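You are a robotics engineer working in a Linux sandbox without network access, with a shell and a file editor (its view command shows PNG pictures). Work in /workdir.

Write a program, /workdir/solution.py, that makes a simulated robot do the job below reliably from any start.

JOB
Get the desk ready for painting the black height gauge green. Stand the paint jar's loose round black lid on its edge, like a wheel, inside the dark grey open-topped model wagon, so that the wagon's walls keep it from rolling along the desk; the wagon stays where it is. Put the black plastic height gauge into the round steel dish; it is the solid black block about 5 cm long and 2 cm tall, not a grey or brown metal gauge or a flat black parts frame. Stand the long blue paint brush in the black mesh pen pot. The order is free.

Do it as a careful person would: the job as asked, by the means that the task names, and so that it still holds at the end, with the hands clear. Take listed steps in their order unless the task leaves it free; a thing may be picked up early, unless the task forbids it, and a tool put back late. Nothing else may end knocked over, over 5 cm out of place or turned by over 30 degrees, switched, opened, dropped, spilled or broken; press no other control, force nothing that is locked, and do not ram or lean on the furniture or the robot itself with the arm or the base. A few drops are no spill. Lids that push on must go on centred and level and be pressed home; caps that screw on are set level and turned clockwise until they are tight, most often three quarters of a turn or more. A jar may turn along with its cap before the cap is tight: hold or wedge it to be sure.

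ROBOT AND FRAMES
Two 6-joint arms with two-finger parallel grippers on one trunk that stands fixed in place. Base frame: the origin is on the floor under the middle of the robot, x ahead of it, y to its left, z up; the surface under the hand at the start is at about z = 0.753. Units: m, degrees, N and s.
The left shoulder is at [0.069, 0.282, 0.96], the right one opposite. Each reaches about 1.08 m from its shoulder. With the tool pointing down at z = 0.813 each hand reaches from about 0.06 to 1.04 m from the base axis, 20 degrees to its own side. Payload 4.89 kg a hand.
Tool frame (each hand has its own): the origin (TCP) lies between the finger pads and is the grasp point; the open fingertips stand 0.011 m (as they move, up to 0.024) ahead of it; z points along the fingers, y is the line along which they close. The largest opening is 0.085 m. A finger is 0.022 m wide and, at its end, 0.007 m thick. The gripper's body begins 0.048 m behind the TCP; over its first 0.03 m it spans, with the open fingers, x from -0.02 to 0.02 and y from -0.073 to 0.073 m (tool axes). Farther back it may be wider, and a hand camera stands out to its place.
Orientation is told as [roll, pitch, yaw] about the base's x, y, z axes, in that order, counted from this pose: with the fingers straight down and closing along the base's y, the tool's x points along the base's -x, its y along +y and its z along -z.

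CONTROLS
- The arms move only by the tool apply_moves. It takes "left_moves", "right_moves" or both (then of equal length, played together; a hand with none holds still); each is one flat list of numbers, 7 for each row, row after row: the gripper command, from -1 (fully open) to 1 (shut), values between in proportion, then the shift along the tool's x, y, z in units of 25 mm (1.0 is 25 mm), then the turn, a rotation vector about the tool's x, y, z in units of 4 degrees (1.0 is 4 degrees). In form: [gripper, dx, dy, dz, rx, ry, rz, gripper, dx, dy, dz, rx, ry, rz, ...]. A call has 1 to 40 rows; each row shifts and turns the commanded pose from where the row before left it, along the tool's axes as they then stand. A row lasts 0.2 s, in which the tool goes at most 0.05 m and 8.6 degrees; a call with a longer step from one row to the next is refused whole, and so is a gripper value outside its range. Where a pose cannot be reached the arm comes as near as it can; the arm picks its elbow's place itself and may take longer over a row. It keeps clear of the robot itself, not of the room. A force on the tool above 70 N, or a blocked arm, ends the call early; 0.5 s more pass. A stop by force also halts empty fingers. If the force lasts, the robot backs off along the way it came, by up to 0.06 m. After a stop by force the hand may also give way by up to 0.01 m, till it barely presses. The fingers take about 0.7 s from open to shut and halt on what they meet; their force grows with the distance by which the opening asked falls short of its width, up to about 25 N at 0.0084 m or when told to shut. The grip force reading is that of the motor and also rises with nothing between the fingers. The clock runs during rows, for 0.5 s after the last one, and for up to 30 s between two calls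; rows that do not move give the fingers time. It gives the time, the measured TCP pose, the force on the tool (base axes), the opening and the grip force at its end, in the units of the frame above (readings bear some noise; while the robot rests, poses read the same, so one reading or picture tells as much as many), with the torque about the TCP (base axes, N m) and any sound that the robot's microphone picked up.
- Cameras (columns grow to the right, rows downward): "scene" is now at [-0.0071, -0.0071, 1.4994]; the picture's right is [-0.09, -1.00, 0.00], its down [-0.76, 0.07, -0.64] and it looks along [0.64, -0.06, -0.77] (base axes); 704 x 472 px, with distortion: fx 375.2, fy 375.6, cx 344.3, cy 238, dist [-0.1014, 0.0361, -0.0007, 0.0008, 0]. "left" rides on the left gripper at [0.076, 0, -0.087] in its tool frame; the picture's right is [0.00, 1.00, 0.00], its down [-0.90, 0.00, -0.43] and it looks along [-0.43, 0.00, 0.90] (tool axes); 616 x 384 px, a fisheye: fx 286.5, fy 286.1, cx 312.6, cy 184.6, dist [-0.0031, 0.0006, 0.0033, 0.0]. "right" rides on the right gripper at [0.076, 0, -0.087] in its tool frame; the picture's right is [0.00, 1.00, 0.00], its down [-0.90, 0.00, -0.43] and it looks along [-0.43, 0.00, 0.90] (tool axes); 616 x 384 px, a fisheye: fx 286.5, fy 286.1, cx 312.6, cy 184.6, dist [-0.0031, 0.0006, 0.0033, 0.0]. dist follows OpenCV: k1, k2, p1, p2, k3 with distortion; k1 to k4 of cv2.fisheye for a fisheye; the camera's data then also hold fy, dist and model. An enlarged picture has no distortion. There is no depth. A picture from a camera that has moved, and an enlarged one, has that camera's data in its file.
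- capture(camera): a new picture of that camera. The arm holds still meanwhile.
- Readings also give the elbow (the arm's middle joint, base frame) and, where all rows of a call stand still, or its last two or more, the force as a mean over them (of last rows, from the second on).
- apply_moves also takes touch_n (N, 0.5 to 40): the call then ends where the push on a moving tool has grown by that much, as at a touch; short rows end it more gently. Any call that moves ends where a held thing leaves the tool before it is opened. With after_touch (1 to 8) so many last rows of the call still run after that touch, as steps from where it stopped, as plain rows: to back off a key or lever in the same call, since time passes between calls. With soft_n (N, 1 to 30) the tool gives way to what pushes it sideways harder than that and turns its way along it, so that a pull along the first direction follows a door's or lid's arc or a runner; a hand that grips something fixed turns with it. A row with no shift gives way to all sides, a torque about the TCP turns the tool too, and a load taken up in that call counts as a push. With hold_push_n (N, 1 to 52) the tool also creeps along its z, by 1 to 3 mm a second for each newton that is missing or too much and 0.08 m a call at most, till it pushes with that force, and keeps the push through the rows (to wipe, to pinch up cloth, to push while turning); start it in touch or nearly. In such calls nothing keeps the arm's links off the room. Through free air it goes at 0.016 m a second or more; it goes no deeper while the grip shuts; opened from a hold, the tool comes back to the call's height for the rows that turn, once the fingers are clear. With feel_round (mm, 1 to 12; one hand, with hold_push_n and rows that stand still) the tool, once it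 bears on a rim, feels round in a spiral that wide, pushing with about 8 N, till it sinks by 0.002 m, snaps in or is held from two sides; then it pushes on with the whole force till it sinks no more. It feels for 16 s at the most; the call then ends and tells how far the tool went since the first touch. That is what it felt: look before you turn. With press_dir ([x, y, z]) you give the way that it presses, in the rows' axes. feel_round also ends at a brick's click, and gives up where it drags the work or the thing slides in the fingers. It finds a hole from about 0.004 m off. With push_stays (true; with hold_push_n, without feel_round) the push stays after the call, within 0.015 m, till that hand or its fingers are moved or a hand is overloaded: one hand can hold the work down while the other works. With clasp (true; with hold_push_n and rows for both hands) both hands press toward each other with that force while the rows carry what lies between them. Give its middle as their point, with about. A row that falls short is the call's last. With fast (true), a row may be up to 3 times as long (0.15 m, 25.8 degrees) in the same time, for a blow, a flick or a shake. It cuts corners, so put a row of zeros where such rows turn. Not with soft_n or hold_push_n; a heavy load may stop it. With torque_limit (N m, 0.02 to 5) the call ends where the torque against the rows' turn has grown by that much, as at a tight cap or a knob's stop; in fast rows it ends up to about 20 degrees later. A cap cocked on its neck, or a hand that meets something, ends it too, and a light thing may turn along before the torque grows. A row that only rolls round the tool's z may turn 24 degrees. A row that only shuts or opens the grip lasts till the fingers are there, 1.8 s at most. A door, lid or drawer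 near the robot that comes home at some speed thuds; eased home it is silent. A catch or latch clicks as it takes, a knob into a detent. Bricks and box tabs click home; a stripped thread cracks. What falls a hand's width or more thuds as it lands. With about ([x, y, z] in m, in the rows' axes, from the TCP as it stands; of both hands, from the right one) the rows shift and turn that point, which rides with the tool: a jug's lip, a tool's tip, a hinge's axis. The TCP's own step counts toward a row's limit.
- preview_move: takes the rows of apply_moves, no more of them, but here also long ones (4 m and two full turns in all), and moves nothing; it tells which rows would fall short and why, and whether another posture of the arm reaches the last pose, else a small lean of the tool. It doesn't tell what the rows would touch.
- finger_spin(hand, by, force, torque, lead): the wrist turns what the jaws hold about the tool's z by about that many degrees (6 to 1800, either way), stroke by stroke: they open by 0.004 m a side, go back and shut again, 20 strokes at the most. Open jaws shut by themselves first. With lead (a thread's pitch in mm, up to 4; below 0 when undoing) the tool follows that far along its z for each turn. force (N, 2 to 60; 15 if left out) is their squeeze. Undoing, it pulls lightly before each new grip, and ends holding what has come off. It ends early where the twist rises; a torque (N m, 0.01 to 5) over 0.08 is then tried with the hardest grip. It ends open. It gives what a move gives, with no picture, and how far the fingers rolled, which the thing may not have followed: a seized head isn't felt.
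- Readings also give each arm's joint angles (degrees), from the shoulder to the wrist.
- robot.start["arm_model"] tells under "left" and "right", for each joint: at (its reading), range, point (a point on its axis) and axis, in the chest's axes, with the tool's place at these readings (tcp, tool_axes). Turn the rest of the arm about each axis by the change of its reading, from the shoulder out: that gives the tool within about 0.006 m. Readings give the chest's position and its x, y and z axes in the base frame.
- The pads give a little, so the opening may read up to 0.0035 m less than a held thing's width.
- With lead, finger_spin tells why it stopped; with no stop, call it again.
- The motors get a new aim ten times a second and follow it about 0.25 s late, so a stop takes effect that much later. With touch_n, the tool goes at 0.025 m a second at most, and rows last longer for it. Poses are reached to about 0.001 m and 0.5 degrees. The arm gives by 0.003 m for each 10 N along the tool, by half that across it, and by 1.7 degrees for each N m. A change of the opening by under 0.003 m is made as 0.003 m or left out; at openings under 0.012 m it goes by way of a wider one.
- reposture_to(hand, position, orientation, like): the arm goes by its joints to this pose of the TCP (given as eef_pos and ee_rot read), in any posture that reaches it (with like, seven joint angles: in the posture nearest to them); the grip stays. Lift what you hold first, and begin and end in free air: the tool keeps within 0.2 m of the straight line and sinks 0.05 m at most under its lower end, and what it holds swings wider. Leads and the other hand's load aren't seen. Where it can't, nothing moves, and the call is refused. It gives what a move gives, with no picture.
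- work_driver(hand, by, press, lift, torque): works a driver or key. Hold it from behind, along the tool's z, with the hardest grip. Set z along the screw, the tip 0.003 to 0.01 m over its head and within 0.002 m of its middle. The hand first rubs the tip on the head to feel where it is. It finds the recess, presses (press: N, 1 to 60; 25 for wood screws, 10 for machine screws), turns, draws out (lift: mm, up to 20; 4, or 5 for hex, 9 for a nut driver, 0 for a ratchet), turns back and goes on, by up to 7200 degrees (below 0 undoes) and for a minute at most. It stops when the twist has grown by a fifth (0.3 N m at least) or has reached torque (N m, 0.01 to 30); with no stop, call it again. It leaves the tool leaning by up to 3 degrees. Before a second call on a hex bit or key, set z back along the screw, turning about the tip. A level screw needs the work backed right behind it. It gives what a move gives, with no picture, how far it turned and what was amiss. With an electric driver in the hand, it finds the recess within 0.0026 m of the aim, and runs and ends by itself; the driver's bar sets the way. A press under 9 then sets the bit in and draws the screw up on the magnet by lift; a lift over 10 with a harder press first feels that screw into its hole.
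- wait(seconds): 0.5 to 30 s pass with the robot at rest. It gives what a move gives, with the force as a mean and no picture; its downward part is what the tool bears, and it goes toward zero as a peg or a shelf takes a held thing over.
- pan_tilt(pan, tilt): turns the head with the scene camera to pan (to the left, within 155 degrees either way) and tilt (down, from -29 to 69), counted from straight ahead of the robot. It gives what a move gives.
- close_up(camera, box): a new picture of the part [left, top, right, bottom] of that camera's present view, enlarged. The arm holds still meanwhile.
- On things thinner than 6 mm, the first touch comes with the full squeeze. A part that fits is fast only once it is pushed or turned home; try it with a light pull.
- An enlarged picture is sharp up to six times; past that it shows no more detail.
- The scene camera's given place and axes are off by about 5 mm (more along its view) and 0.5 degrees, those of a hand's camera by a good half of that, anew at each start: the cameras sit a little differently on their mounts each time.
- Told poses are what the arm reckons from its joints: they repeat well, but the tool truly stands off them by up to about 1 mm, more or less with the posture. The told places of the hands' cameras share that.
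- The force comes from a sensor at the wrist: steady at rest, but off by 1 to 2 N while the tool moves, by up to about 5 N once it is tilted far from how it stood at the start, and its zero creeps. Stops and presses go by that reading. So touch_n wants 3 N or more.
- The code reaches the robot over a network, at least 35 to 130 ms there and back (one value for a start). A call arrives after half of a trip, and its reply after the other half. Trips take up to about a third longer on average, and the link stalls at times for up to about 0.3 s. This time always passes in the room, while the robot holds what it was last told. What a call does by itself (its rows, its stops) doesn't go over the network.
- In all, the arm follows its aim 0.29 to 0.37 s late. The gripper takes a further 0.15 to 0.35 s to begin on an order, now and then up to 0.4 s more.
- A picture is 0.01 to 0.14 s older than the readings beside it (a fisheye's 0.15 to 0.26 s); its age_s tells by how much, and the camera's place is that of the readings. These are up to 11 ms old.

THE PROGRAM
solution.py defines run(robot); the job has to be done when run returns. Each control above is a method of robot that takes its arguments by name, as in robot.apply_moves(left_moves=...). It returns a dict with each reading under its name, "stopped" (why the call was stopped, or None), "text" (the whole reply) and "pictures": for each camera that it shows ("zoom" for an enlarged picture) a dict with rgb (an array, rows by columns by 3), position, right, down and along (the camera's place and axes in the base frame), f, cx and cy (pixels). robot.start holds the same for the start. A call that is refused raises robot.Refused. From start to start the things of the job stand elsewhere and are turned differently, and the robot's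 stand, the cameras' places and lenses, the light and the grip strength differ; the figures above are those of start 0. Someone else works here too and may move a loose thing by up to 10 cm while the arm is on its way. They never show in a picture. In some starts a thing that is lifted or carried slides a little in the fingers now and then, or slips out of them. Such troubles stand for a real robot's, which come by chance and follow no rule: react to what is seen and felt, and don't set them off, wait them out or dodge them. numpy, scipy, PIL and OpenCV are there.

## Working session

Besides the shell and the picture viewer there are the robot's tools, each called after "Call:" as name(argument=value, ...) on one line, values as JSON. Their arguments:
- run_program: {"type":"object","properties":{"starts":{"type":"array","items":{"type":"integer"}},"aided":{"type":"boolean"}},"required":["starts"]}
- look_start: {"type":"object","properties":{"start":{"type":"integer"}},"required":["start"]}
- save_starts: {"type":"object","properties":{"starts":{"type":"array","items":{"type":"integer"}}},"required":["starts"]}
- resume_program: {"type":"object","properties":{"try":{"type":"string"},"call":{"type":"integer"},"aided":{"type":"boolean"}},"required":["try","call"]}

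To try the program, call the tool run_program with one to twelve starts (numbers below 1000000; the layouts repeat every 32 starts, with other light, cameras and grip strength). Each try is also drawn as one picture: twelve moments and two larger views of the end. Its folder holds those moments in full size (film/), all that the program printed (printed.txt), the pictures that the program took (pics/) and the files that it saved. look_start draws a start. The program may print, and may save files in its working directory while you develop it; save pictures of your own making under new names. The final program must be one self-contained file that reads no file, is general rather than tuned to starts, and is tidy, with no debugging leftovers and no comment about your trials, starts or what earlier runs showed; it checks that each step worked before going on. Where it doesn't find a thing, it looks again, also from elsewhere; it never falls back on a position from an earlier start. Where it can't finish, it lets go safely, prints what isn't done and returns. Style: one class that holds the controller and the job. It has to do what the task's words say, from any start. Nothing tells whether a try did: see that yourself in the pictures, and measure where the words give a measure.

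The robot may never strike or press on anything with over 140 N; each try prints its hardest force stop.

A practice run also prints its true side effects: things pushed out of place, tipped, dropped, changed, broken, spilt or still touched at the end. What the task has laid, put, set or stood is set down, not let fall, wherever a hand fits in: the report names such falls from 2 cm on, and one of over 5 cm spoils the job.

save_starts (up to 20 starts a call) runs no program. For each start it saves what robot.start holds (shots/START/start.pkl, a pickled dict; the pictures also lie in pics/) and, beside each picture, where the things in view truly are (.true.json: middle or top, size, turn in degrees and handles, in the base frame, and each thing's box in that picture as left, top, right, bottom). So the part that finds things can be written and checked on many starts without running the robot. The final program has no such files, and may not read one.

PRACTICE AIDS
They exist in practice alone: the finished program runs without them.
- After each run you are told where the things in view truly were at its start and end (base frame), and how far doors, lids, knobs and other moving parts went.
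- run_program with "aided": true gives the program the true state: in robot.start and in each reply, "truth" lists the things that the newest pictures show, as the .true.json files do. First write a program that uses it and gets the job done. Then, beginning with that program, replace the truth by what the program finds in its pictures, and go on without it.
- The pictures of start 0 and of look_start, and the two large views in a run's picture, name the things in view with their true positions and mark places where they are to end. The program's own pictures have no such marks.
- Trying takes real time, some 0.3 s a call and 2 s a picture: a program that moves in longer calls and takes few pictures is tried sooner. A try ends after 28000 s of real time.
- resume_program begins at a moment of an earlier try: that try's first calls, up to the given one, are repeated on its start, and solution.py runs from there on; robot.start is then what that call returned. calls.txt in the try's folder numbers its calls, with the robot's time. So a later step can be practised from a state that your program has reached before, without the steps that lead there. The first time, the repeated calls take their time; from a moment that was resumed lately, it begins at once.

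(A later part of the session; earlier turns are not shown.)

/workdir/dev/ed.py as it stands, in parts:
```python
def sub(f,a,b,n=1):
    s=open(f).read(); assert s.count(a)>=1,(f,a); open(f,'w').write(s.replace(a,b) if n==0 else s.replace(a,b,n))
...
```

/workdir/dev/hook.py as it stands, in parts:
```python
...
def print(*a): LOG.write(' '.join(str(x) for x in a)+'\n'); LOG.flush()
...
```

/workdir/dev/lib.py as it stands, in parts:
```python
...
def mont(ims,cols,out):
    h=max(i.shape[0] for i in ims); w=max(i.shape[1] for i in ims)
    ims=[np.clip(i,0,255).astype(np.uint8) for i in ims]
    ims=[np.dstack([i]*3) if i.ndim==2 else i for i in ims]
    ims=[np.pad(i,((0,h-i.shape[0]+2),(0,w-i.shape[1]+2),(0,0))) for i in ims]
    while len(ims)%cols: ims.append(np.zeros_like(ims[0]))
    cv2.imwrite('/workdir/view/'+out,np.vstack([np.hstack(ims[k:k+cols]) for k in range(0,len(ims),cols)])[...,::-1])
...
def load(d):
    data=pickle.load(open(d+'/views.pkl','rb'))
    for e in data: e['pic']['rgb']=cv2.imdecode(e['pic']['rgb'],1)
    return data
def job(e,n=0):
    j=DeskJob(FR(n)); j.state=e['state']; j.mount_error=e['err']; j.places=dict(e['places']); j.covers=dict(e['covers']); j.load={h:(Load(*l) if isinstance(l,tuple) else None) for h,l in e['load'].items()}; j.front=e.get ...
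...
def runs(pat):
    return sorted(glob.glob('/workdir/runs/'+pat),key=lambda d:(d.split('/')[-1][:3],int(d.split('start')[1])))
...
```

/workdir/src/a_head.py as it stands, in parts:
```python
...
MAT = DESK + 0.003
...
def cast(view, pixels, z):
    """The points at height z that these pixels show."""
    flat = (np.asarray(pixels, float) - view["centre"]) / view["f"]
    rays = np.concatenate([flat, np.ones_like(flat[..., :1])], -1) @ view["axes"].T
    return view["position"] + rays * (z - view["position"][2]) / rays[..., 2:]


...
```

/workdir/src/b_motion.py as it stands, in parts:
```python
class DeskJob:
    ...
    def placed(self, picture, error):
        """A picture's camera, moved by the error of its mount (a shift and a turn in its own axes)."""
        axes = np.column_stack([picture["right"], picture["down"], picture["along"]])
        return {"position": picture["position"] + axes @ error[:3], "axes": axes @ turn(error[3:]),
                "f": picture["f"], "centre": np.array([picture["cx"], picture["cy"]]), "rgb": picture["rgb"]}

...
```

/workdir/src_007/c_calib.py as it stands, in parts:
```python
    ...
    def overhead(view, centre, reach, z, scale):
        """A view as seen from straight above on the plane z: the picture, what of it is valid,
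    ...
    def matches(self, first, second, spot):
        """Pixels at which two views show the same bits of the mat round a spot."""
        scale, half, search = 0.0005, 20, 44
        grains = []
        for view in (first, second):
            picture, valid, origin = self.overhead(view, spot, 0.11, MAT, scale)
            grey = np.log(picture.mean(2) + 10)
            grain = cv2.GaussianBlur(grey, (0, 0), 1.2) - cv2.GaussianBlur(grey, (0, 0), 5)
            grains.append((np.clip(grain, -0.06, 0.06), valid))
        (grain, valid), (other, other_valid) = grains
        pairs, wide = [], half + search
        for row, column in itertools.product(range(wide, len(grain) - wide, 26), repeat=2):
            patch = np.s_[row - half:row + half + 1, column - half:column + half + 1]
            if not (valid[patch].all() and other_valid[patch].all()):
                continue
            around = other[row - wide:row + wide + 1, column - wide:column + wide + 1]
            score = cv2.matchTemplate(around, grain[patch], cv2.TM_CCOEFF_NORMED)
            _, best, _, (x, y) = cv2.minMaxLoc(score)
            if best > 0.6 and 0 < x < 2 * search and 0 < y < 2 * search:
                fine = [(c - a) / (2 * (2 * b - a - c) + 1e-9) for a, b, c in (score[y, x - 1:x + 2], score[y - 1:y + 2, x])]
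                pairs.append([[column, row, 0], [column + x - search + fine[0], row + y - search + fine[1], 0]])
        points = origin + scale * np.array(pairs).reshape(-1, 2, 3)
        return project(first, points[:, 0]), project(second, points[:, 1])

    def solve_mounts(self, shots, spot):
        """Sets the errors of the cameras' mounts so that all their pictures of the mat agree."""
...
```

```bash
cd /workdir && cat src/f_job.py
```

```text
    # ---------------------------------------------------------------- picking up and setting down

    def choose(self, hand, poses, ignore=(), margin=0.01):
        """The first of these poses that the arm reaches with a margin to spare, or else the roomiest."""
        posts = self.posts(ignore)
        gaps = np.array([self.gap(*self.hand_balls(pose, self.opening[hand], self.load[hand]), posts) for pose in poses])
        for index in np.argsort(-np.minimum(gaps, margin), kind="stable"):
            if gaps[index] > 0.003 and self.route(hand, [shifted(poses[index], 0.08 * UP), poses[index]], 0.045):
                return poses[index]
        raise RuntimeError(f"the {hand} hand has no room to work")

    def yaws(self, hand, yaw):
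        """A yaw and its opposite, the handier one first."""
        own = yaw_and_lean(self.pose(hand)[1])[0]
        return sorted((yaw, yaw + np.pi), key=lambda yaw: abs(wrap(yaw - own)) + abs(wrap(yaw)) / 2)

    def line_up(self, hand, name, poses, height):
        """Brings a hand that high over the best of a thing's poses, and returns that pose.
        The hand first stands a little to one side, where its camera sees the whole thing."""
        goal = self.choose(hand, poses(), (name,))
        for _ in range(5):
            self.travel(hand, *[shifted(goal, (height + more) * UP - back * goal[1][:, 0])
                                for more in (0, 0.03, 0.07) for back in (0.035, 0.0)])
            if not (self.measure(hand, name) or self.load[hand] and self.measure(hand, name, 0.12)):
                self.doubts[name].append(self.places[name])
                raise RuntimeError(f"the {name} is not where the head saw it")
            last, goal = goal, self.choose(hand, poses(), (name,))
            if alike(last, goal, 0.015, 0.3):
                return self.travel(hand, shifted(goal, height * UP)) and goal
        raise RuntimeError(f"the {name} does not stay in one place")

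    def check_grip(self, hand, name):
        if not GRIPS[name][0] < self.state[hand + "_opening"] < GRIPS[name][1]:
            raise RuntimeError(f"the {name} is not properly in the {hand} hand")

    def pick(self, hand, name, grasps, opening):
        """Feels for the surface on both sides of a thing, grips it just above that and lifts it a little.
        Each grasp is a point under the thing and the tool's axes."""
        self.grip(hand, opening)
        kind = KINDS[name]
        grasp = self.line_up(hand, name, lambda: [touching(*grasp, opening) for grasp in grasps()], kind.height + 0.022)
        if self.feel(hand, shifted(grasp, -0.005 * UP), 0.009, step=0.002) > 0.011:
            raise RuntimeError(f"the fingers met something on the way down to the {name}")
        floor = self.floor(name, self.places[name]) + self.pose(hand)[0][2] - grasp[0][2]
        swing = fingertip(np.mean(GRIPS[name])) - fingertip(opening)
        self.move(hand, (at(grasp[0], self.pose(hand)[0][2] + swing + 0.0007), grasp[1]))
        self.grip(hand, 0.0)
        self.check_grip(hand, name)
        balls = self.covers.pop(name)
        balls[:, 2] = floor + np.maximum(kind.height / 2, balls[:, 3] * (name == "wheel"))
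        place, axes = self.pose(hand)
        self.load[hand] = Load(name, np.column_stack([(balls[:, :3] - place) @ axes, balls[:, 3]]), place[2] - floor, axes)
        self.move(hand, shifted((place, axes), 0.015 * UP), step=0.005)
        self.check_grip(hand, name)

    def set_down(self, hand, goal, early):
        """Lowers the load until it stands, which may be up to early above the pose."""
        self.move(hand, shifted(goal, (early + 0.003) * UP), step=0.005, touch_n=6.0)
        if self.feel(hand, shifted(goal, -0.008 * UP), 0.011) > 0.008 + early:
            raise RuntimeError(f"the {self.load[hand].name} met something on the way down")

    def release(self, hand, spare):
        """Opens the fingers by that much and draws them straight back."""
        self.grip(hand, self.state[hand + "_opening"] + spare)
        self.load[hand] = None
        place, axes = self.pose(hand)
        self.move(hand, (place - 0.05 * axes[:, 2], axes), step=0.008)

    def put_aside(self, hand):
        """Sets what a hand holds down on a free part of the desk, with room to grip it anew."""
        load, place = self.load[hand], self.pose(hand)[0]
        lean = yaw_and_lean(turn(-yaw_and_lean(load.axes)[0] * UP) @ load.axes)[1]
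        spots = lattice((self.front + 0.14, 0.15 * SIDE[hand]), (0.06, 0.3), 0.03, DESK + load.height)
        poses = [(spot, turn(yaw * UP) @ tool_axes(0.0, lean))
                 for spot in sorted(spots, key=lambda spot: apart(spot, place)) for yaw in self.yaws(hand, np.pi / 2)]
        posts = self.posts()
        posts[:, 3] += np.where(posts[:, 2] >= POT_TOP, 0.07, 0.02)
        poses.sort(key=lambda pose: -min(self.gap(*self.hand_balls(pose, 0.03, load), posts), 0.003))
        goal = self.choose(hand, [pose for pose in poses if not self.inside("dish", pose[0])][:12])
        self.travel(hand, shifted(goal, 0.03 * UP))
        self.set_down(hand, goal, 0.02)
        self.release(hand, 0.014)

    def stand_back(self):
        """Empties both hands, setting down what they still hold, parks them and looks at the desk."""
        for hand in sorted(HANDS, key=lambda hand: self.load[hand] is not None):
            if self.load[hand] and self.state[hand + "_opening"] > 0.002:
                self.move(hand, shifted(self.pose(hand), 0.02 * UP))
                self.put_aside(hand)
            elif self.opening[hand] == 0 or self.pose(hand)[0][2] < CLUTTER:
                self.release(hand, 0.012 if self.opening[hand] == 0 else 0.0)
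            self.park(hand)
        self.aim_head(WORK_MIDDLE - [0.09, 0, 0])

    # ---------------------------------------------------------------- the lid

    def meeting(self, giver):
        """The poses, in a V, in which one hand holds the lid by its rim and the other by its faces."""
        taker, posts = OTHER[giver], self.posts()
        options = []
        for z, azimuth in itertools.product((0.075, 0.09, 0.12, 0.16), (0.0, -0.4, 0.4)):
            side = heading(azimuth + SIDE[giver] * np.pi / 2)
            giving, taking = -(side + UP) / np.sqrt(2), (side - UP) / np.sqrt(2)
            for spot in lattice((self.front + 0.14, 0.0), (0.04, 0.2), 0.04, DESK + z):
                give = (spot - giving * (fingertip(2 * LID_RADIUS) - 0.0048),
                        np.column_stack([taking, np.cross(giving, taking), giving]))
                take = (spot - taking * (fingertip(LID_THICKNESS) + 0.002),
                        np.column_stack([-heading(azimuth), np.cross(taking, -heading(azimuth)), taking]))
                gap = min(self.gap(*self.hand_balls(pose, 0.05), posts) for pose in (give, take))
                below = (np.linalg.norm(posts[:, :2] - spot[:2], axis=1) - posts[:, 3]).min()
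                cost = 4 * z + 0.1 * abs(azimuth) + 0.3 * apart(spot, self.places["wagon"]) - 2 * min(below, 0.05)
                if gap > 0.004:
                    options.append((cost - 10 * min(gap, 0.012), give, take))
        for _, give, take in sorted(options, key=lambda option: option[0]):
            if self.clear_route(giver, give) and self.clear_route(taker, shifted(take, 0.12 * UP - 0.08 * take[1][:, 2])):
                return give, take
        raise RuntimeError("there is no room to pass the lid from hand to hand")

    def pass_lid(self, giver):
        """Passes the lid to the other hand, which then holds it on edge."""
        taker = OTHER[giver]
        give, take = self.meeting(giver)
        self.grip(taker, 0.03)
        self.travel(giver, give)
        self.travel(taker, shifted(take, -0.05 * take[1][:, 2]))
        self.check_grip(giver, "lid")
        self.move(taker, shifted(take, -0.022 * take[1][:, 2]), step=0.008)
        if self.feel(taker, take, 0.002, step=0.002) > 0.003:
            raise RuntimeError("the fingers met the lid's rim")
        self.grip(taker, 0.0)
        self.check_grip(taker, "wheel")
        ahead = fingertip(LID_THICKNESS) + 0.002
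        self.load[taker] = Load("wheel", np.array([[0, 0, ahead, LID_RADIUS]]), ahead + LID_RADIUS, FINGERS_DOWN)
        self.release(giver, 0.018)
        self.check_grip(taker, "wheel")
        self.park(giver)

    def stow_lid(self):
        """A lid that lies flat is gripped by its rim and passed on, to get it on edge."""
        self.need("wagon")
        form = self.need("lid", "wheel")
        hand = "right" if self.places[form][1] < self.places["wagon"][1] else "left"

        def rim_grasps():
            point = at(self.places["lid"], self.floor("lid", self.places["lid"]))
            return [(point, tool_axes(-SIDE[hand] * yaw)) for yaw in np.radians([60, 90, 30, 0, 120, -30, -60])]

        def face_grasps():
            point = at(self.places["wheel"], self.floor("wheel", self.places["wheel"]))
            return [(point, tool_axes(yaw)) for yaw in self.yaws(hand, self.places["wheel"][2])]

        def seats():
            place = at(self.places["wagon"], WAGON_FLOOR + self.load[hand].height)
            return [(place, tool_axes(yaw)) for yaw in self.yaws(hand, self.places["wagon"][2])]

        if form == "lid":
            self.pick(hand, "lid", rim_grasps, 0.052)
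            self.pass_lid(hand)
            hand = OTHER[hand]
        else:
            self.pick(hand, "wheel", face_grasps, 0.032)
        seat = self.line_up(hand, "wagon", seats, WAGON_TOP - WAGON_FLOOR + 0.017)
        self.check_grip(hand, "wheel")
        self.set_down(hand, seat, 0.009)
        self.release(hand, 0.014)

    # ---------------------------------------------------------------- the gauge

    def bare_bearings(self):
        """The bearings from the dish's middle in which no small parts lie on its floor."""
        middle = at(self.places["dish"], DISH_FLOOR)
        view = self.view("scene", circle(middle, DISH_RADIUS))
        bearings = np.arange(24) * np.pi / 12
        places = np.array([[*(middle + 0.03 * heading(bearing))[:2], bearing] for bearing in bearings])
        parts = self.sample(view, "solid", self.spread(places, lattice((-0.008, 0), (0.018, 0.022), 0.001, DISH_FLOOR)))
        return bearings[np.argsort(self.average(parts))][:4]

    def stow_gauge(self):
        self.need("dish")
        bearings = self.bare_bearings()
        self.need("gauge")
        hand = "right" if self.places["gauge"][1] + self.places["dish"][1] < 0.2 else "left"

        def grasps():
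            point = at(self.places["gauge"], self.floor("gauge", self.places["gauge"]))
            return [(point, tool_axes(yaw)) for yaw in self.yaws(hand, self.places["gauge"][2])]

        def seats():
            middle = at(self.places["dish"], DISH_FLOOR + self.load[hand].height)
            return [(middle + 0.03 * heading(bearing), tool_axes(yaw))
                    for bearing in bearings for yaw in self.yaws(hand, bearing + np.pi / 2)]

        self.pick(hand, "gauge", grasps, 0.038)
        seat = self.line_up(hand, "dish", seats, DISH_TOP - DISH_FLOOR + 0.017)
        self.check_grip(hand, "gauge")
        self.set_down(hand, seat, 0.012)
        self.release(hand, 0.012)

    # ---------------------------------------------------------------- the brush

    def held_brush(self, hand):
        """The handle's end and the way to the bristles, in the tool's frame."""
        first, last = self.load[hand].balls[[0, -1], :3]
        way = (last - first) / np.linalg.norm(last - first)
        return first - BRUSH_RADIUS * way, way

    def measure_held_brush(self, hand):
        """Sees with the head how the brush sits between the fingers, as it may have slid or swung."""
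        place, axes = self.pose(hand)
        end, way = self.held_brush(hand)
        middle = place + axes @ (end + way * BRUSH_LENGTH / 2)
        view = self.view("scene", np.vstack([circle(middle + z * UP, 0.06) for z in (-0.14, 0.14)]))
        depths, angles, lengths = np.meshgrid(np.arange(0, 0.03, 0.003), np.arctan2(way[2], way[0]) + np.arange(-0.9, 0.9, 0.015),
                                              np.arange(0.04, 0.22, 0.002))
        ways = np.stack([np.cos(angles), 0 * angles, np.sin(angles)], -1).reshape(-1, 3)
        ends = depths.reshape(-1, 1) * UP - lengths.reshape(-1, 1) * ways
        scores = self.handle_score(reframed(view, place, axes), ends, ways)
        if scores.max() < 0.55:
            raise RuntimeError("the brush is not to be seen in the hand")
        end, way = (values[scores > scores.max() - 0.02].mean(0) for values in (ends, ways))
        balls = beads(end + BRUSH_RADIUS * way, end + (BRUSH_LENGTH - BRUSH_RADIUS) * way, BRUSH_RADIUS)
        self.load[hand] = self.load[hand]._replace(balls=balls)

    def brush_grasps(self):
        """Grasps on the brush. The first ones, toward the bristles and with the camera on that side,
        serve to stand it in the pot. The others only serve to fetch it from a tight place."""
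        yaw = self.places["brush"][2]
        end, across = at(self.places["brush"], DESK) - heading(yaw) * BRUSH_LENGTH / 2, heading(yaw + np.pi / 2)
        good = itertools.product([np.pi], (0.0, 0.25, 0.45), (0.135, 0.125, 0.145, 0.155, 0.175, 0.185))
        poor = itertools.product((0.0, np.pi), (0.0, 0.3, -0.3), (0.115, 0.135, 0.095, 0.155, 0.075, 0.18))
        last = itertools.product((0.0, np.pi), (0.0, -0.3, -0.5), (0.06, 0.045))
        return [(end + length * heading(yaw), tool_axes(yaw + flip, pitch * across))
                for flip, pitch, length in itertools.chain(good, poor, last)]

    def brush_pose(self, hand, azimuth, slope, z):
        """The pose that holds the brush with its handle's end in the pot's axis, at height z,
        and its bristles toward that azimuth and up by that slope."""
        end, way = self.held_brush(hand)
        axes = tool_axes(azimuth + np.pi, (slope + np.arctan2(way[2], way[0])) * np.cross(heading(azimuth), UP))
        return at(self.places["pot"], z) - axes @ end, axes

    def brush_azimuth(self, hand):
        """The way in which the brush is to lean in the pot: across the head's line of sight, if the arm can."""
        end = self.held_brush(hand)[0]
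        sight = np.arctan2(self.places["pot"][1], self.places["pot"][0])
        for azimuth in sight - SIDE[hand] * np.radians([90, 65, 115, 45, 135, -90, -115, -65]):
            level, over, seat = (self.brush_pose(hand, azimuth, slope, z) for slope, z in BRUSH_STAGES)
            carry = self.clear_route(hand, level, about=end)
            rest = carry and self.route(hand, [over, seat], 0.025, (level, carry[1][-1]), end)
            if rest and self.route_gaps(hand, rest, 0.03, None).min() > 0.005 and self.reaches(hand, carry[0] + rest[0]):
                return azimuth
        raise RuntimeError("the arm cannot bring the brush over the pot")

    def stow_brush(self):
        """The brush is carried level, turned bristles up over the pot, and lowered onto its floor."""
        self.need("pot")
        self.need("brush")
        hand = "left" if self.places["brush"][1] + self.places["pot"][1] > -0.2 else "right"
        self.pick(hand, "brush", self.brush_grasps, 0.03)
        end, way = self.held_brush(hand)
        if way[0] < 0 or end[0] * way[0] + (end[2] - fingertip(0.009)) * way[2] > -0.12:
            raise RuntimeError("the brush lies too tight to be gripped near its bristles")
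        azimuth = self.brush_azimuth(hand)
        level, over, seat = BRUSH_STAGES
        self.travel(hand, self.brush_pose(hand, azimuth, *level), about=end)
        for _ in range(5):
            self.travel(hand, self.brush_pose(hand, azimuth, *over), about=self.held_brush(hand)[0])
            self.check_grip(hand, "brush")
            self.measure_held_brush(hand)
            if not (self.measure("scene", "pot") or self.measure("scene", "pot", 0.12)):
                raise RuntimeError("the pot is no longer where it was")
            if alike(self.pose(hand), self.brush_pose(hand, azimuth, *over), 0.015, 0.1):
                break
        self.move(hand, self.brush_pose(hand, azimuth, *over))
        self.set_down(hand, self.brush_pose(hand, azimuth, *seat), 0.012)
        self.release(hand, 0.025)

    # ---------------------------------------------------------------- the whole job

    def persist(self, step, *arguments):
        """Tries a step, with both hands free at first, until it has worked or the attempts are spent."""
        for _ in range(ATTEMPTS):
            try:
                self.stand_back()
                step(*arguments)
                return True
            except (RuntimeError, self.robot.Refused) as trouble:
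                print(f"Setback: {trouble}.")
                self.state = self.robot.wait(seconds=1.0)
        return False

    def prepare(self):
        self.find_front()
        self.scan("pot")
        self.calibrate()

    def stow(self, name):
        """Puts a thing where it belongs, and sees that it is there."""
        self.survey()
        getattr(self, "stow_" + name)()
        self.stand_back()
        if not self.is_stowed(name):
            raise RuntimeError(f"the {name} has not stayed in the {HOMES[name]}")
        self.stowed.add(name)

    def review(self):
        self.stowed = {name for name in HOMES if self.is_stowed(name)}

    def run(self):
        self.persist(self.prepare)
        for _ in range(2):
            for name in HOMES:
                if name not in self.stowed:
                    self.persist(self.stow, name)
            self.persist(self.review)
            if len(self.stowed) == len(HOMES):
                print("The lid stands in the wagon, the gauge lies in the dish and the brush stands in the pot.")
                return
        for name in HOMES.keys() - self.stowed:
            print(f"Not done: the {name} is not in the {HOMES[name]}.")


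def run(robot):
    DeskJob(robot).run()
```

```bash
cd /workdir && cat dev/hook.py dev/lib.py dev/lg.sh dev/ed.py; ls dev runs
```

```text
# ---- development hook
import pickle, time, traceback
NAMES={'lid':'green paint lid','wheel':'green paint lid','gauge':'black height gauge','wagon':'open wagon floor','pot':'pen pot','dish':'dish','jar':'green paint jar','brush':'art brush'}
LOG=open('log.txt','w')
def print(*a): LOG.write(' '.join(str(x) for x in a)+'\n'); LOG.flush()
def extra(j,log,wrapm,T): pass
def run(robot):
    T={}; data=[]; calls=[0]; t0=time.process_time(); held={}
    def where(): return '>'.join([f.name for f in traceback.extract_stack() if f.name not in('g','run','where','upd','play','drive','persist','<module>','stow','<lambda>')][-3:])
    def upd(r):
        for t in r.get('truth',[]):
            n=t['name']; c=t.get('centre',t.get('top'))
            if n in T and n in NAMES.values():
                o=T[n].get('centre',T[n].get('top'))
                if np.linalg.norm(np.subtract(c,o))>0.004 and n not in [NAMES[l.name] for l in j.load.values() if l]: print('   ~ truth',calls[0],where(),n,o,'->',c,t.get('yaw'),t.get('tilt'))
            T[n]=t
        for h,l in j.load.items():
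            if not l: held.pop(h,None)
            elif h+'_eef_pos' in r:
                t=[t for t in r.get('truth',[]) if t['name']==NAMES[l.name]]
                if t:
                    p=np.array(r[h+'_eef_pos']); R=Rotation.from_euler('xyz',r[h+'_ee_rot'],degrees=True).as_matrix()@FINGERS_DOWN
                    loc=(np.array(t[0]['centre'])-p)@R
                    if h in held and np.linalg.norm(loc-held[h])>0.0035: print('   ~ slid',calls[0],where(),l.name,np.round(held[h]*1e3),'->',np.round(loc*1e3),'op',r[h+'_opening'])
                    held[h]=loc
    class Rb:
        def __getattr__(s,n):
            f=getattr(robot,n)
            if n in('start','Refused'): return f
            def g(**k):
                calls[0]+=1; r=f(**k); upd(r)
                if r.get('stopped') and 'as much as was asked' not in r['stopped']: print('   ! stopped',calls[0],where(),r['stopped'][:70],[r[h+'_eef_pos'] for h in HANDS if h in r['stopped']],'t',r['time_s'])
                return r
            return g
    j=DeskJob(Rb()); upd(robot.start)
    def wrapm(name,after=None,before=None):
        f=getattr(j,name)
        def g(*a,**k):
            if before: before(*a,**k)
            r=f(*a,**k)
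            if after: after(r,*a,**k)
            return r
        setattr(j,name,g)
    def log(*a): print('[%d %.0fs]'%(calls[0],j.state['time_s']),*a)
    last={}
    def a_pic(r,cam,pts):
        last.update(cam=cam)
        data.append(dict(call=calls[0],cam=cam,pic={**r,'rgb':cv2.imencode('.jpg',r['rgb'],[1,97,cv2.IMWRITE_JPEG_SAMPLING_FACTOR,cv2.IMWRITE_JPEG_SAMPLING_FACTOR_444])[1]},pts=np.array(pts),state={k:v for k,v in j.state.items() if k not in('pictures','text','truth')},err=dict(j.mount_error),front=j.front,
                         truth=dict(T),places=dict(j.places),covers=dict(j.covers),load={h:l and tuple(l) for h,l in j.load.items()},stack=[f.name for f in traceback.extract_stack() if f.name not in('g','a_pic','run')][-7:]))
    wrapm('picture',a_pic)
    def a_spot(r,view,name,centre,reach,doubts=()):
        if np.max(reach)>0.125 and last['cam']=='scene': return
        e=''
        if r and NAMES[name] in T:
            t=T[NAMES[name]]; c=t.get('centre',t.get('top')); e='err %+.1f %+.1f %+.0f'%((r[1]-c[0])*1e3,(r[2]-c[1])*1e3,np.degrees(wrap(r[3]-np.radians(t['yaw']),KINDS[name].period)) if KINDS[name].period else 0)
            if apart(r[1:3],c)>0.012: e+=' WRONG'
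        log('see',last['cam'],name,'%.2f (%.3f %.3f %.0f)'%(*r[:3],np.degrees(r[3])) if r else None,e)
    wrapm('spot',a_spot)
    wrapm('grip',lambda r,h,o: o==0 and log('shut',h,r))
    wrapm('feel',lambda r,h,g,*a,**k: log('feel',h,'short %.1f'%(r*1e3),np.round(j.pose(h)[0],4)))
    wrapm('release',lambda r,h,s: log('released',h))
    wrapm('put_aside',before=lambda h: log('ASIDE',h))
    wrapm('sweep',before=lambda n: log('SWEEP',n))
    wrapm('solve_mounts',lambda r,shots,spot: log('cal',np.round(spot,2),'front %.3f'%j.front,{k:np.round(v*1e3,1).tolist() for k,v in j.mount_error.items()}))
    wrapm('measure_held_brush',lambda r,h: log('held',*[np.round(v,3) for v in j.held_brush(h)]))
    for n in HOMES: wrapm('sees_%s_stowed'%n,lambda r,cam,n=n: log('check',n,cam,r))
    extra(j,log,wrapm,T)
    try: j.run()
    except Exception: print(traceback.format_exc())
    log('end cpu %.0f'%(time.process_time()-t0),[(T[NAMES[n]]['centre'],T[NAMES[n]]['tilt']) for n in HOMES if NAMES[n] in T])
    pickle.dump(data,open('views.pkl','wb'))
import glob,pickle,os,sys,time,re
import numpy as np, cv2
np.set_printoptions(precision=4,suppress=True,linewidth=200)
src=''.join(open(f).read() for f in sorted(glob.glob('/workdir/src/*.py')))
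exec(compile(src,'sol','exec'),globals())
class FR:
    def __init__(s,n): s.start=pickle.load(open(f'/workdir/shots/{n%32}/start.pkl','rb'))
def sets(only=None):
    for d in sorted(glob.glob('/workdir/runs/00[45]_start*'),key=lambda d:int(d.split('start')[1])):
        n=int(d.split('start')[1])
        if only and n not in only: continue
        T,data=pickle.load(open(d+'/data.pkl','rb'))
        j=DeskJob(FR(n))
        if os.path.exists(d+'/cal.pkl'): j.mount_error=pickle.load(open(d+'/cal.pkl','rb'))
        yield n,d,j,T,data
def C(T,n): return np.array(T[n].get('centre',T[n].get('top')))
def mont(ims,cols,out):
    h=max(i.shape[0] for i in ims); w=max(i.shape[1] for i in ims)
    ims=[np.clip(i,0,255).astype(np.uint8) for i in ims]
    ims=[np.dstack([i]*3) if i.ndim==2 else i for i in ims]
    ims=[np.pad(i,((0,h-i.shape[0]+2),(0,w-i.shape[1]+2),(0,0))) for i in ims]
    while len(ims)%cols: ims.append(np.zeros_like(ims[0]))
    cv2.imwrite('/workdir/view/'+out,np.vstack([np.hstack(ims[k:k+cols]) for k in range(0,len(ims),cols)])[...,::-1])
NAMES={'lid':'green paint lid','gauge':'black height gauge','wagon':'open wagon floor','pot':'pen pot','dish':'dish','jar':'green paint jar','brush':'art brush'}
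def mkview(j,cam,p,pose,opening,spot):
    v=j.placed(p,j.mount_error[cam])
    v['maps']=j.features(v,spot)
    return j.masked(v,np.array([[0,0,-5,.01]]) if cam=='scene' else np.vstack(j.hand_balls(pose,opening)))
def load(d):
    data=pickle.load(open(d+'/views.pkl','rb'))
    for e in data: e['pic']['rgb']=cv2.imdecode(e['pic']['rgb'],1)
    return data
def job(e,n=0):
    j=DeskJob(FR(n)); j.state=e['state']; j.mount_error=e['err']; j.places=dict(e['places']); j.covers=dict(e['covers']); j.load={h:(Load(*l) if isinstance(l,tuple) else None) for h,l in e['load'].items()}; j.front=e.get('front',0.3); return j
def eview(e):
    j=job(e); v=j.placed(e['pic'],e['err'][e['cam']]); v['maps']=j.features(v,e['pts'].mean(0)); return j,j.masked(v,np.vstack([j.whole_arm(h,loaded=False) for h in HANDS]))
def runs(pat):
    return sorted(glob.glob('/workdir/runs/'+pat),key=lambda d:(d.split('/')[-1][:3],int(d.split('start')[1])))
def label(im,t,h=330):
    im=cv2.resize(im,(int(im.shape[1]*h/im.shape[0]),h),interpolation=cv2.INTER_AREA); cv2.putText(im,t,(3,14),0,.5,(255,255,0)); return im
#!/bin/bash
# lg.sh run [all]  : brief logs
for d in $(ls -d /workdir/runs/$1* | sort -t t -k3 -n); do echo "== $(basename $d)"; 
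if [ "$2" = all ]; then cut -c1-200 $d/log.txt; else grep -E "${2:-Setback|~|!|WRONG|None|False|ASIDE|SWEEP|Not done|Trace|Error|end cpu}" $d/log.txt | cut -c1-200; fi; done
def sub(f,a,b,n=1):
    s=open(f).read(); assert s.count(a)>=1,(f,a); open(f,'w').write(s.replace(a,b) if n==0 else s.replace(a,b,n))
def between(f,a,b,new):
    s=open(f).read(); i=s.index(a); k=s.index(b,i); open(f,'w').write(s[:i]+new+s[k:])
A,B,C,D,E,F=['/workdir/src/'+x for x in ('a_head.py','b_motion.py','c_calib.py','d_find.py','e_look.py','f_job.py')]
dev:
collect.py
ed.py
hook.py
lg.sh
lib.py
mont.py
show.py
summ.py
t_c.py
t_cal.py
t_edge.py
t_find.py
t_flip.py
t_g.py
t_g2.py
t_gs.py
t_gv.py
t_h.py
t_hb.py
t_lid.py
t_lv.py
t_pb.py
t_pv.py
t_v.py
t_v2.py
t_v3.py
t_v4.py
t_v5.py
t_wheel.py
x_close.py
x_prev.py

runs:
002_start0
003_start0
004_start1
005_start0
005_start10
005_start12
005_start13
005_start14
005_start15
005_start17
005_start19
005_start2
005_start4
005_start5
005_start7
006_start0
007_start1
007_start10
007_start2
007_start3
007_start4
007_start5
007_start6
007_start7
007_start8
007_start9
008_start1
008_start3
008_start4
008_start5
008_start6
008_start7
009_start1
010_start1
010_start11
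010_start12
010_start13
010_start14
010_start15
010_start16
010_start17
010_start18
010_start19
010_start2
010_start6
```

```bash
cd /workdir && grep -h "cal " runs/0{07,08,09,10}_start*/log.txt | cut -c1-260; grep -E "see|cal" runs/010_start11/log.txt | head -20 | cut -c1-160; cat dev/t_cal.py
```

```text
[23 38s] cal [ 0.72 -0.08  0.75] {'left': [-3.1, 0.9, 3.8, -3.3, -0.6, -0.4], 'right': [2.5, -0.2, 3.6, -3.5, -1.0, -0.7], 'scene': [0.2, 2.2, -2.0, -5.2, -0.0, 1.6]}
[26 41s] cal [ 0.76 -0.09  0.75] {'left': [2.2, -1.8, -0.2, -2.2, -1.1, -0.2], 'right': [0.9, 0.3, -3.7, 2.7, -1.9, -4.9], 'scene': [-2.8, 0.6, 2.6, -5.0, -9.9, 7.1]}
[21 38s] cal [ 0.7  -0.08  0.75] {'left': [1.6, 1.5, -4.0, 2.9, 4.1, 1.4], 'right': [-1.2, -2.7, 2.7, -2.4, -2.4, 1.9], 'scene': [-0.5, -0.6, 1.9, -2.5, 0.1, -9.8]}
[23 38s] cal [ 0.7  -0.09  0.75] {'left': [2.9, 2.0, 1.3, -0.5, -1.9, -0.4], 'right': [3.4, -1.1, 5.0, -3.9, 3.6, 0.2], 'scene': [-2.3, 0.2, -1.9, 0.7, -6.9, -2.9]}
[23 37s] cal [ 0.66 -0.14  0.75] {'left': [-1.5, -1.0, 1.5, -0.5, 1.0, 0.4], 'right': [-1.9, -2.8, -1.7, 0.2, -2.6, -0.9], 'scene': [-2.7, 1.0, -0.6, -4.1, -5.2, -0.9]}
[24 40s] cal [ 0.7  -0.08  0.75] {'left': [-2.3, -0.4, 0.8, 0.5, 3.6, 5.3], 'right': [-1.5, -0.1, -1.3, -3.1, -5.9, -2.1], 'scene': [1.1, -1.3, 1.8, -0.6, 1.5, -10.7]}
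[23 36s] cal [0.68 0.   0.75] {'left': [2.1, -1.1, -2.6, -3.2, -1.0, -4.0], 'right': [-0.6, 1.2, 1.8, -3.5, 3.9, 1.5], 'scene': [2.5, -2.3, 2.9, -2.9, 7.2, 13.7]}
[26 42s] cal [ 0.75 -0.02  0.75] {'left': [-3.2, -1.8, 0.3, 0.0, 0.2, -1.6], 'right': [0.7, 1.0, 2.8, 1.7, -2.1, 0.9], 'scene': [-0.4, -0.2, -2.8, 2.2, -0.9, 2.1]}
[23 39s] cal [ 0.7  -0.    0.75] {'left': [-0.0, 1.2, 3.2, 1.8, 2.6, -2.2], 'right': [1.4, -0.7, -0.9, -2.1, -1.9, 1.7], 'scene': [-1.1, 0.4, 0.3, -4.4, -3.9, 2.7]}
[23 37s] cal [ 0.7  -0.08  0.75] {'left': [1.5, 0.9, 0.2, -3.9, 0.5, -0.3], 'right': [0.3, -0.7, -0.3, 6.2, 5.2, -0.2], 'scene': [-3.0, -0.2, -0.3, 0.5, -5.1, 6.2]}
[23 37s] cal [ 0.72 -0.08  0.75] front 0.366 {'left': [-2.6, 0.5, 4.0, -5.1, -2.4, -1.2], 'right': [2.5, -0.0, 3.7, -2.7, -1.2, -1.0], 'scene': [0.3, 2.0, -1.5, -5.4, -0.1, 1.3]}
[23 37s] cal [ 0.7  -0.08  0.75] front 0.368 {'left': [2.6, 1.6, 1.5, -1.4, -1.2, 0.0], 'right': [3.8, -1.0, 5.2, -3.4, 2.5, -0.3], 'scene': [-2.1, 0.2, -1.6, 0.6, -6.9, -2.8]}
[23 37s] cal [ 0.66 -0.14  0.75] front 0.312 {'left': [-1.5, -1.2, 1.5, -1.2, 0.8, 0.2], 'right': [-1.9, -2.6, -1.7, 1.0, -3.0, -0.9], 'scene': [-2.6, 1.0, -0.7, -4.1, -5.2, -0.9]}
[24 39s] cal [ 0.7  -0.07  0.75] front 0.356 {'left': [-1.6, -0.5, 1.0, 0.4, 1.2, 4.8], 'right': [-1.8, -0.5, -0.8, -4.8, -4.6, -2.3], 'scene': [1.1, -1.1, 1.8, -0.5, 1.5, -10.1]}
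[23 36s] cal [0.68 0.   0.75] front 0.356 {'left': [2.8, -0.5, -2.9, -0.4, -2.6, -4.9], 'right': [-0.3, 1.2, 1.4, -3.4, 3.1, 1.3], 'scene': [2.4, -2.1, 2.4, -2.8, 7.1, 13.6]}
[26 42s] cal [ 0.75 -0.02  0.75] front 0.402 {'left': [-3.4, -1.3, 0.3, 1.8, 0.9, -1.5], 'right': [1.3, 1.1, 2.4, 1.4, -3.8, 0.1], 'scene': [-0.4, -0.0, -3.2, 2.3, -1.0, 2.2]}
[23 37s] cal [ 0.72 -0.08  0.75] front 0.366 {'left': [-2.8, 1.1, 3.9, -2.5, -1.5, -0.5], 'right': [2.1, -0.1, 3.4, -3.1, 0.5, -0.3], 'scene': [0.2, 2.3, -2.1, -5.2, -0.1, 1.6]}
[33 38s] cal [ 0.72 -0.08  0.75] front 0.366 {'left': [-2.7, 0.7, 4.0, -4.6, -1.6, -0.6], 'right': [1.9, 0.3, 3.5, -2.2, 1.0, -0.2], 'scene': [0.1, 2.1, -1.9, -5.3, -0.1, 1.5]}
[33 37s] cal [ 0.78 -0.08  0.75] front 0.424 {'left': [-1.0, 1.4, 0.9, 0.8, -1.8, 2.3], 'right': [1.5, -1.6, 1.7, -5.8, 2.8, -2.5], 'scene': [0.0, 0.0, 0.0, 0.0, 0.0, 0.0]}
[36 41s] cal [ 0.76 -0.1   0.75] front 0.410 {'left': [0.4, 1.1, -4.3, 6.8, 4.8, 1.5], 'right': [-3.1, 4.0, 0.0, -1.6, -2.6, 0.5], 'scene': [0.2, 2.0, 0.3, -5.7, 3.5, -0.9]}
[33 37s] cal [ 0.71 -0.09  0.75] front 0.370 {'left': [1.6, -2.8, -1.4, -2.8, 3.2, 1.6], 'right': [-0.3, 3.8, -2.0, 6.7, 0.2, 0.6], 'scene': [-0.9, -0.8, 0.1, -0.5, -3.8, -5.4]}
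[36 40s] cal [ 0.72 -0.02  0.75] front 0.380 {'left': [-1.4, 1.3, 2.7, -0.8, 4.1, 0.9], 'right': [-1.0, 0.2, 4.5, -6.0, -3.5, 0.8], 'scene': [1.5, 1.8, -1.3, -5.3, 4.7, -1.1]}
[33 40s] cal [ 0.7  -0.12  0.75] front 0.356 {'left': [0.1, 0.9, 4.6, -4.7, -2.6, -5.4], 'right': [-2.1, 1.1, 0.3, 2.1, 1.6, 3.4], 'scene': [0.3, -0.5, -1.5, 2.1, 2.6, 5.9]}
[36 41s] cal [ 0.7  -0.14  0.75] front 0.352 {'left': [0.0, -1.1, -2.9, -1.6, 3.7, 1.6], 'right': [0.9, 0.7, -4.2, 3.7, 1.5, 2.5], 'scene': [-2.2, -2.3, 3.9, 1.6, -8.3, -9.6]}
[31 37s] cal [ 0.71 -0.07  0.75] front 0.362 {'left': [-0.2, 4.0, -2.3, 2.3, -0.2, 0.3], 'right': [-0.8, -0.4, 5.6, 0.0, 4.9, 2.9], 'scene': [1.1, 2.3, -2.5, -1.9, 0.8, 1.2]}
[33 40s] cal [ 0.71 -0.08  0.75] front 0.362 {'left': [0.2, -0.5, 4.3, 5.1, 3.3, 2.6], 'right': [-1.5, 0.5, 4.7, -3.8, -3.2, -3.0], 'scene': [0.2, 2.6, -4.6, -0.6, 2.5, 3.1]}
[33 37s] cal [ 0.71 -0.07  0.75] front 0.360 {'left': [-4.3, 0.2, -1.9, -2.0, 2.7, 1.6], 'right': [-0.1, 1.5, -0.2, 3.4, 1.4, -0.2], 'scene': [1.4, -0.4, 1.1, -3.4, 2.5, 6.4]}
[31 38s] cal [ 0.7  -0.08  0.75] front 0.356 {'left': [1.5, 1.3, -3.9, 2.9, 3.8, 1.5], 'right': [-1.1, -2.9, 2.7, -2.7, -2.9, 1.6], 'scene': [-0.5, -0.7, 2.1, -2.6, 0.1, -9.8]}
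[33 37s] cal [ 0.68 -0.01  0.75] front 0.356 {'left': [2.6, -0.6, -2.9, -0.8, -2.1, -4.8], 'right': [-0.4, 1.3, 1.3, -2.8, 3.3, 1.3], 'scene': [2.5, -2.2, 2.4, -2.9, 7.0, 13.4]}
[9 5s] see scene pot 0.89 (0.586 0.502 0) err +14.1 +2.4 +0 WRONG
[33 37s] cal [ 0.78 -0.08  0.75] front 0.424 {'left': [-1.0, 1.4, 0.9, 0.8, -1.8, 2.3], 'right': [1.5, -1.6, 1.7, -5.8, 2.8, -2.5], 'scene': [0.0, 0.0, 0.0, 0.0
[35 37s] see scene wagon 0.92 (0.522 0.079 57) err +18.5 -2.1 +0 WRONG
[37 37s] see scene pot 0.89 (0.586 0.502 0) err +14.2 +2.3 +0 WRONG
[39 37s] see scene dish 0.77 (0.618 -0.367 0) err +24.2 -7.0 +0 WRONG
[40 37s] see scene jar 0.79 (0.460 -0.236 0) err +15.0 -2.4 +0 WRONG
[41 37s] see scene lid 0.90 (0.450 -0.002 0) err +18.0 -1.6 +0 WRONG
[42 37s] see scene brush 0.97 (0.557 0.282 223) err +19.8 +3.1 -0 WRONG
[45 37s] see scene gauge 0.91 (0.820 -0.203 16) err +26.1 -2.4 +5 WRONG
[49 49s] see right lid 0.95 (0.432 -0.001 0) err -0.2 -1.2 +0
[52 51s] see right lid 0.98 (0.431 -0.001 0) err -1.0 -1.0 +0
[75 91s] see left wagon 0.88 (0.506 0.083 58) err +1.9 +2.1 +1
[78 92s] see left wagon 0.90 (0.504 0.079 57) err -0.2 -2.1 +0
[94 116s] see scene pot 0.83 (0.586 0.502 0) err +13.8 +2.4 +0 WRONG
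[97 116s] see scene dish 0.73 (0.618 -0.366 0) err +24.4 -6.4 +0 WRONG
[98 116s] see scene jar 0.79 (0.460 -0.236 0) err +15.2 -2.4 +0 WRONG
[99 116s] see scene brush 0.99 (0.557 0.282 222) err +20.1 +2.9 -1 WRONG
[101 116s] see scene gauge 0.90 (0.820 -0.204 16) err +25.6 -2.5 +5 WRONG
[106 124s] see right gauge 0.95 (0.793 -0.204 15) err -0.7 -2.7 +4
[109 126s] see right gauge None 
from lib import *
for n,d,j,T,data in sets():
    shots=[(c,p) for tag,c,p,_,_ in data if tag=='cal']
    spot=np.array([C(T,'green paint lid')[0]+0.34,C(T,'green paint lid')[1]-0.05,MAT])
    t=time.time(); r=j.solve_mounts(shots,spot)
    print(n,r[0],min(r[1]),max(r[1]),round(r[2],2),round(time.time()-t,1),*[(np.round(e[:3]*1000,1),np.round(np.degrees(e[3:]),2)) for e in j.mount_error.values()],sep=' ')
    pickle.dump(j.mount_error,open(d+'/cal.pkl','wb'))
```

```bash
cd /workdir && cat > dev/t_cal2.py <<'E'
from lib import *
d=sys.argv[1]; data=load(d)
sh=[e for e in data if 'calibrate' in e['stack'] and e['stack'][-1]=='calibrate']
print(len(sh),[e['cam'] for e in sh])
j=job(sh[0]); spot=sh[0]['pts'].mean(0)
told=[j.placed(e['pic'],np.zeros(6)) for e in sh]
ims=[j.overhead(v,spot,0.11,MAT,0.0005)[0] for v in told]
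mont(ims,4,'cal.png')
for a,b in itertools.combinations(range(len(told)),2):
    h,t=j.matches(told[a],told[b],spot)
    g=(cast(told[a],h,MAT)-cast(told[b],t,MAT))[:,:2]*1e3 if len(h) else np.zeros((1,2))
    print(a,b,len(h),np.median(g,0).round(1),np.std(g,0).round(1))
E
cd dev && python3 t_cal2.py /workdir/runs/010_start11
```

```text
7 ['scene', 'left', 'left', 'left', 'right', 'right', 'right']
0 1 0 [0. 0.] [0. 0.]
0 2 0 [0. 0.] [0. 0.]
0 3 0 [0. 0.] [0. 0.]
0 4 0 [0. 0.] [0. 0.]
0 5 0 [0. 0.] [0. 0.]
0 6 0 [0. 0.] [0. 0.]
1 2 134 [2.8 0.8] [0.2 0.4]
1 3 126 [2.4 3.2] [0.2 1.2]
1 4 138 [4.1 3.5] [0.3 0.3]
1 5 134 [2.4 4.3] [0.3 0.5]
1 6 125 [0.3 2.5] [0.3 1.2]
2 3 131 [-0.5  2.4] [0.2 0.7]
2 4 133 [1.3 2.7] [0.2 0.5]
2 5 142 [-0.5  3.6] [0.3 0.3]
2 6 130 [-2.5  1.7] [0.2 0.7]
3 4 122 [1.8 0.3] [0.3 0.8]
3 5 128 [0.1 1.1] [0.4 0.8]
3 6 135 [-2.  -0.6] [0.3 0.3]
4 5 134 [-1.7  0.9] [0.2 0.5]
4 6 122 [-3.8 -0.9] [0.1 1. ]
5 6 128 [-2.  -1.8] [0.1 0.7]
```

```bash
cd /workdir && python3 - <<'E'
exec(open('/workdir/dev/ed.py').read())
sub(C,"scale, half, search = 0.0005, 20, 44","scale, half, search = 0.0005, 20, 84")
sub(C,"self.overhead(view, spot, 0.11, MAT, scale)","self.overhead(view, spot, 0.13, MAT, scale)")
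E
cat > dev/t_cal3.py <<'E'
from lib import *
for d in runs('01*')+runs('007*'):
    data=load(d)
    sh=[e for e in data if e['stack'][-1]=='calibrate'][:7]
    j=job(sh[0]); spot=sh[0]['pts'].mean(0)
    t=time.time(); j.solve_mounts([(e['cam'],e['pic']) for e in sh],spot); t=time.time()-t
    told=[j.placed(e['pic'],j.mount_error[e['cam']]) for e in sh]
    n=[];r=[]
    for b in range(1,7):
        h,t2=j.matches(told[0],told[b],spot); n.append(len(h))
        r+=list(np.linalg.norm((cast(told[0],h,MAT)-cast(told[b],t2,MAT))[:,:2],axis=1)*1e3)
    old=data[-1]['err']
    print(d[-12:],'%.1fs'%t,n,np.round(np.percentile(r,[50,90,100]),1),np.round(j.mount_error['scene']*1e3,1),'d',np.round(max(np.abs(j.mount_error[c]-old[c]).max() for c in old)*1e3,1))
E
cd dev && python3 t_cal3.py
```

```text
s/010_start1 1.9s [133, 133, 113, 130, 129, 112] [ 0.5  0.9 41.8] [ 0.2  2.2 -1.9 -5.2 -0.1  1.5] d 0.1
s/010_start2 1.9s [132, 130, 118, 131, 131, 116] [ 0.5 10.2 41.7] [-0.5 -0.6  2.  -2.5  0.1 -9.9] d 0.1
s/010_start6 1.8s [128, 133, 100, 130, 135, 102] [ 0.6 18.6 41.6] [ 2.5 -1.9  2.3 -2.7  7.1 13.4] d 0.2
/010_start11 1.8s [129, 133, 115, 129, 131, 116] [0.7 1.  7.8] [ -0.1   3.9   0.5 -13.8  -0.8   6.8] d 13.8
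/010_start12 2.0s [136, 140, 134, 137, 143, 129] [ 0.4  0.7 41.5] [ 0.2  2.1  0.3 -5.6  3.5 -1. ] d 0.1
/010_start13 2.1s [130, 135, 117, 132, 133, 118] [ 0.5  1.1 48. ] [-0.9 -0.8  0.1 -0.5 -3.8 -5.4] d 0.0
/010_start14 2.2s [124, 133, 106, 124, 133, 106] [ 0.3  0.8 40.4] [ 1.5  1.8 -1.3 -5.3  4.7 -1.2] d 0.1
/010_start15 2.2s [133, 140, 123, 137, 137, 128] [ 0.5  8.8 41.5] [ 0.3 -0.4 -1.6  2.2  2.5  5.9] d 0.1
/010_start16 2.3s [134, 132, 118, 134, 135, 121] [ 0.4  9.5 41.7] [-2.2 -2.2  3.9  1.7 -8.3 -9.5] d 0.1
/010_start17 2.3s [134, 134, 114, 130, 129, 111] [ 0.4  0.8 41.6] [ 1.1  2.4 -2.5 -1.8  0.8  1.3] d 0.1
/010_start18 2.3s [133, 132, 114, 132, 134, 113] [ 0.8  1.7 45. ] [ 0.3  2.6 -4.6 -0.5  2.5  3.1] d 0.1
/010_start19 2.2s [134, 136, 114, 133, 134, 114] [ 0.6  1.2 41.5] [ 1.4 -0.3  1.1 -3.3  2.5  6.3] d 0.1
s/007_start1 2.3s [133, 134, 114, 131, 129, 114] [ 0.4  0.8 41. ] [ 0.2  2.3 -2.  -5.1 -0.1  1.6] d 0.1
s/007_start2 2.2s [136, 129, 118, 134, 130, 116] [ 0.6  9.9 41.7] [-0.5 -0.5  1.8 -2.4  0.1 -9.7] d 0.1
s/007_start3 2.2s [135, 135, 118, 131, 135, 123] [ 0.7 10.  41.3] [-2.2  0.3 -1.9  0.8 -7.  -2.9] d 0.1
s/007_start4 2.2s [123, 128, 115, 127, 129, 116] [ 0.2  0.7 40.4] [-2.6  1.1 -0.7 -4.  -5.2 -0.8] d 0.1
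s/007_start5 2.0s [134, 134, 114, 137, 133, 114] [ 0.7 12.6 41.8] [  1.1  -1.2   1.7  -0.5   1.5 -10.7] d 0.1
s/007_start6 2.0s [127, 134, 100, 128, 134, 99] [ 0.5 14.3 42.7] [ 2.5 -2.1  2.8 -2.7  7.1 13.8] d 0.2
s/007_start7 2.2s [136, 132, 115, 137, 132, 114] [ 0.2 14.7 41.6] [-0.4 -0.1 -2.8  2.4 -0.9  2.1] d 0.2
s/007_start8 2.3s [116, 122, 100, 119, 122, 109] [ 0.9 11.  41.7] [-1.1  0.4  0.2 -4.3 -4.   2.8] d 0.1
s/007_start9 2.4s [121, 119, 106, 120, 118, 108] [ 0.5  7.9 47.7] [-3.  -0.  -0.3  0.6 -5.1  6.1] d 0.2
/007_start10 2.4s [135, 136, 122, 135, 138, 123] [ 0.5  0.8 41.6] [-2.9  0.8  2.6 -4.9 -9.9  7.2] d 0.2
```

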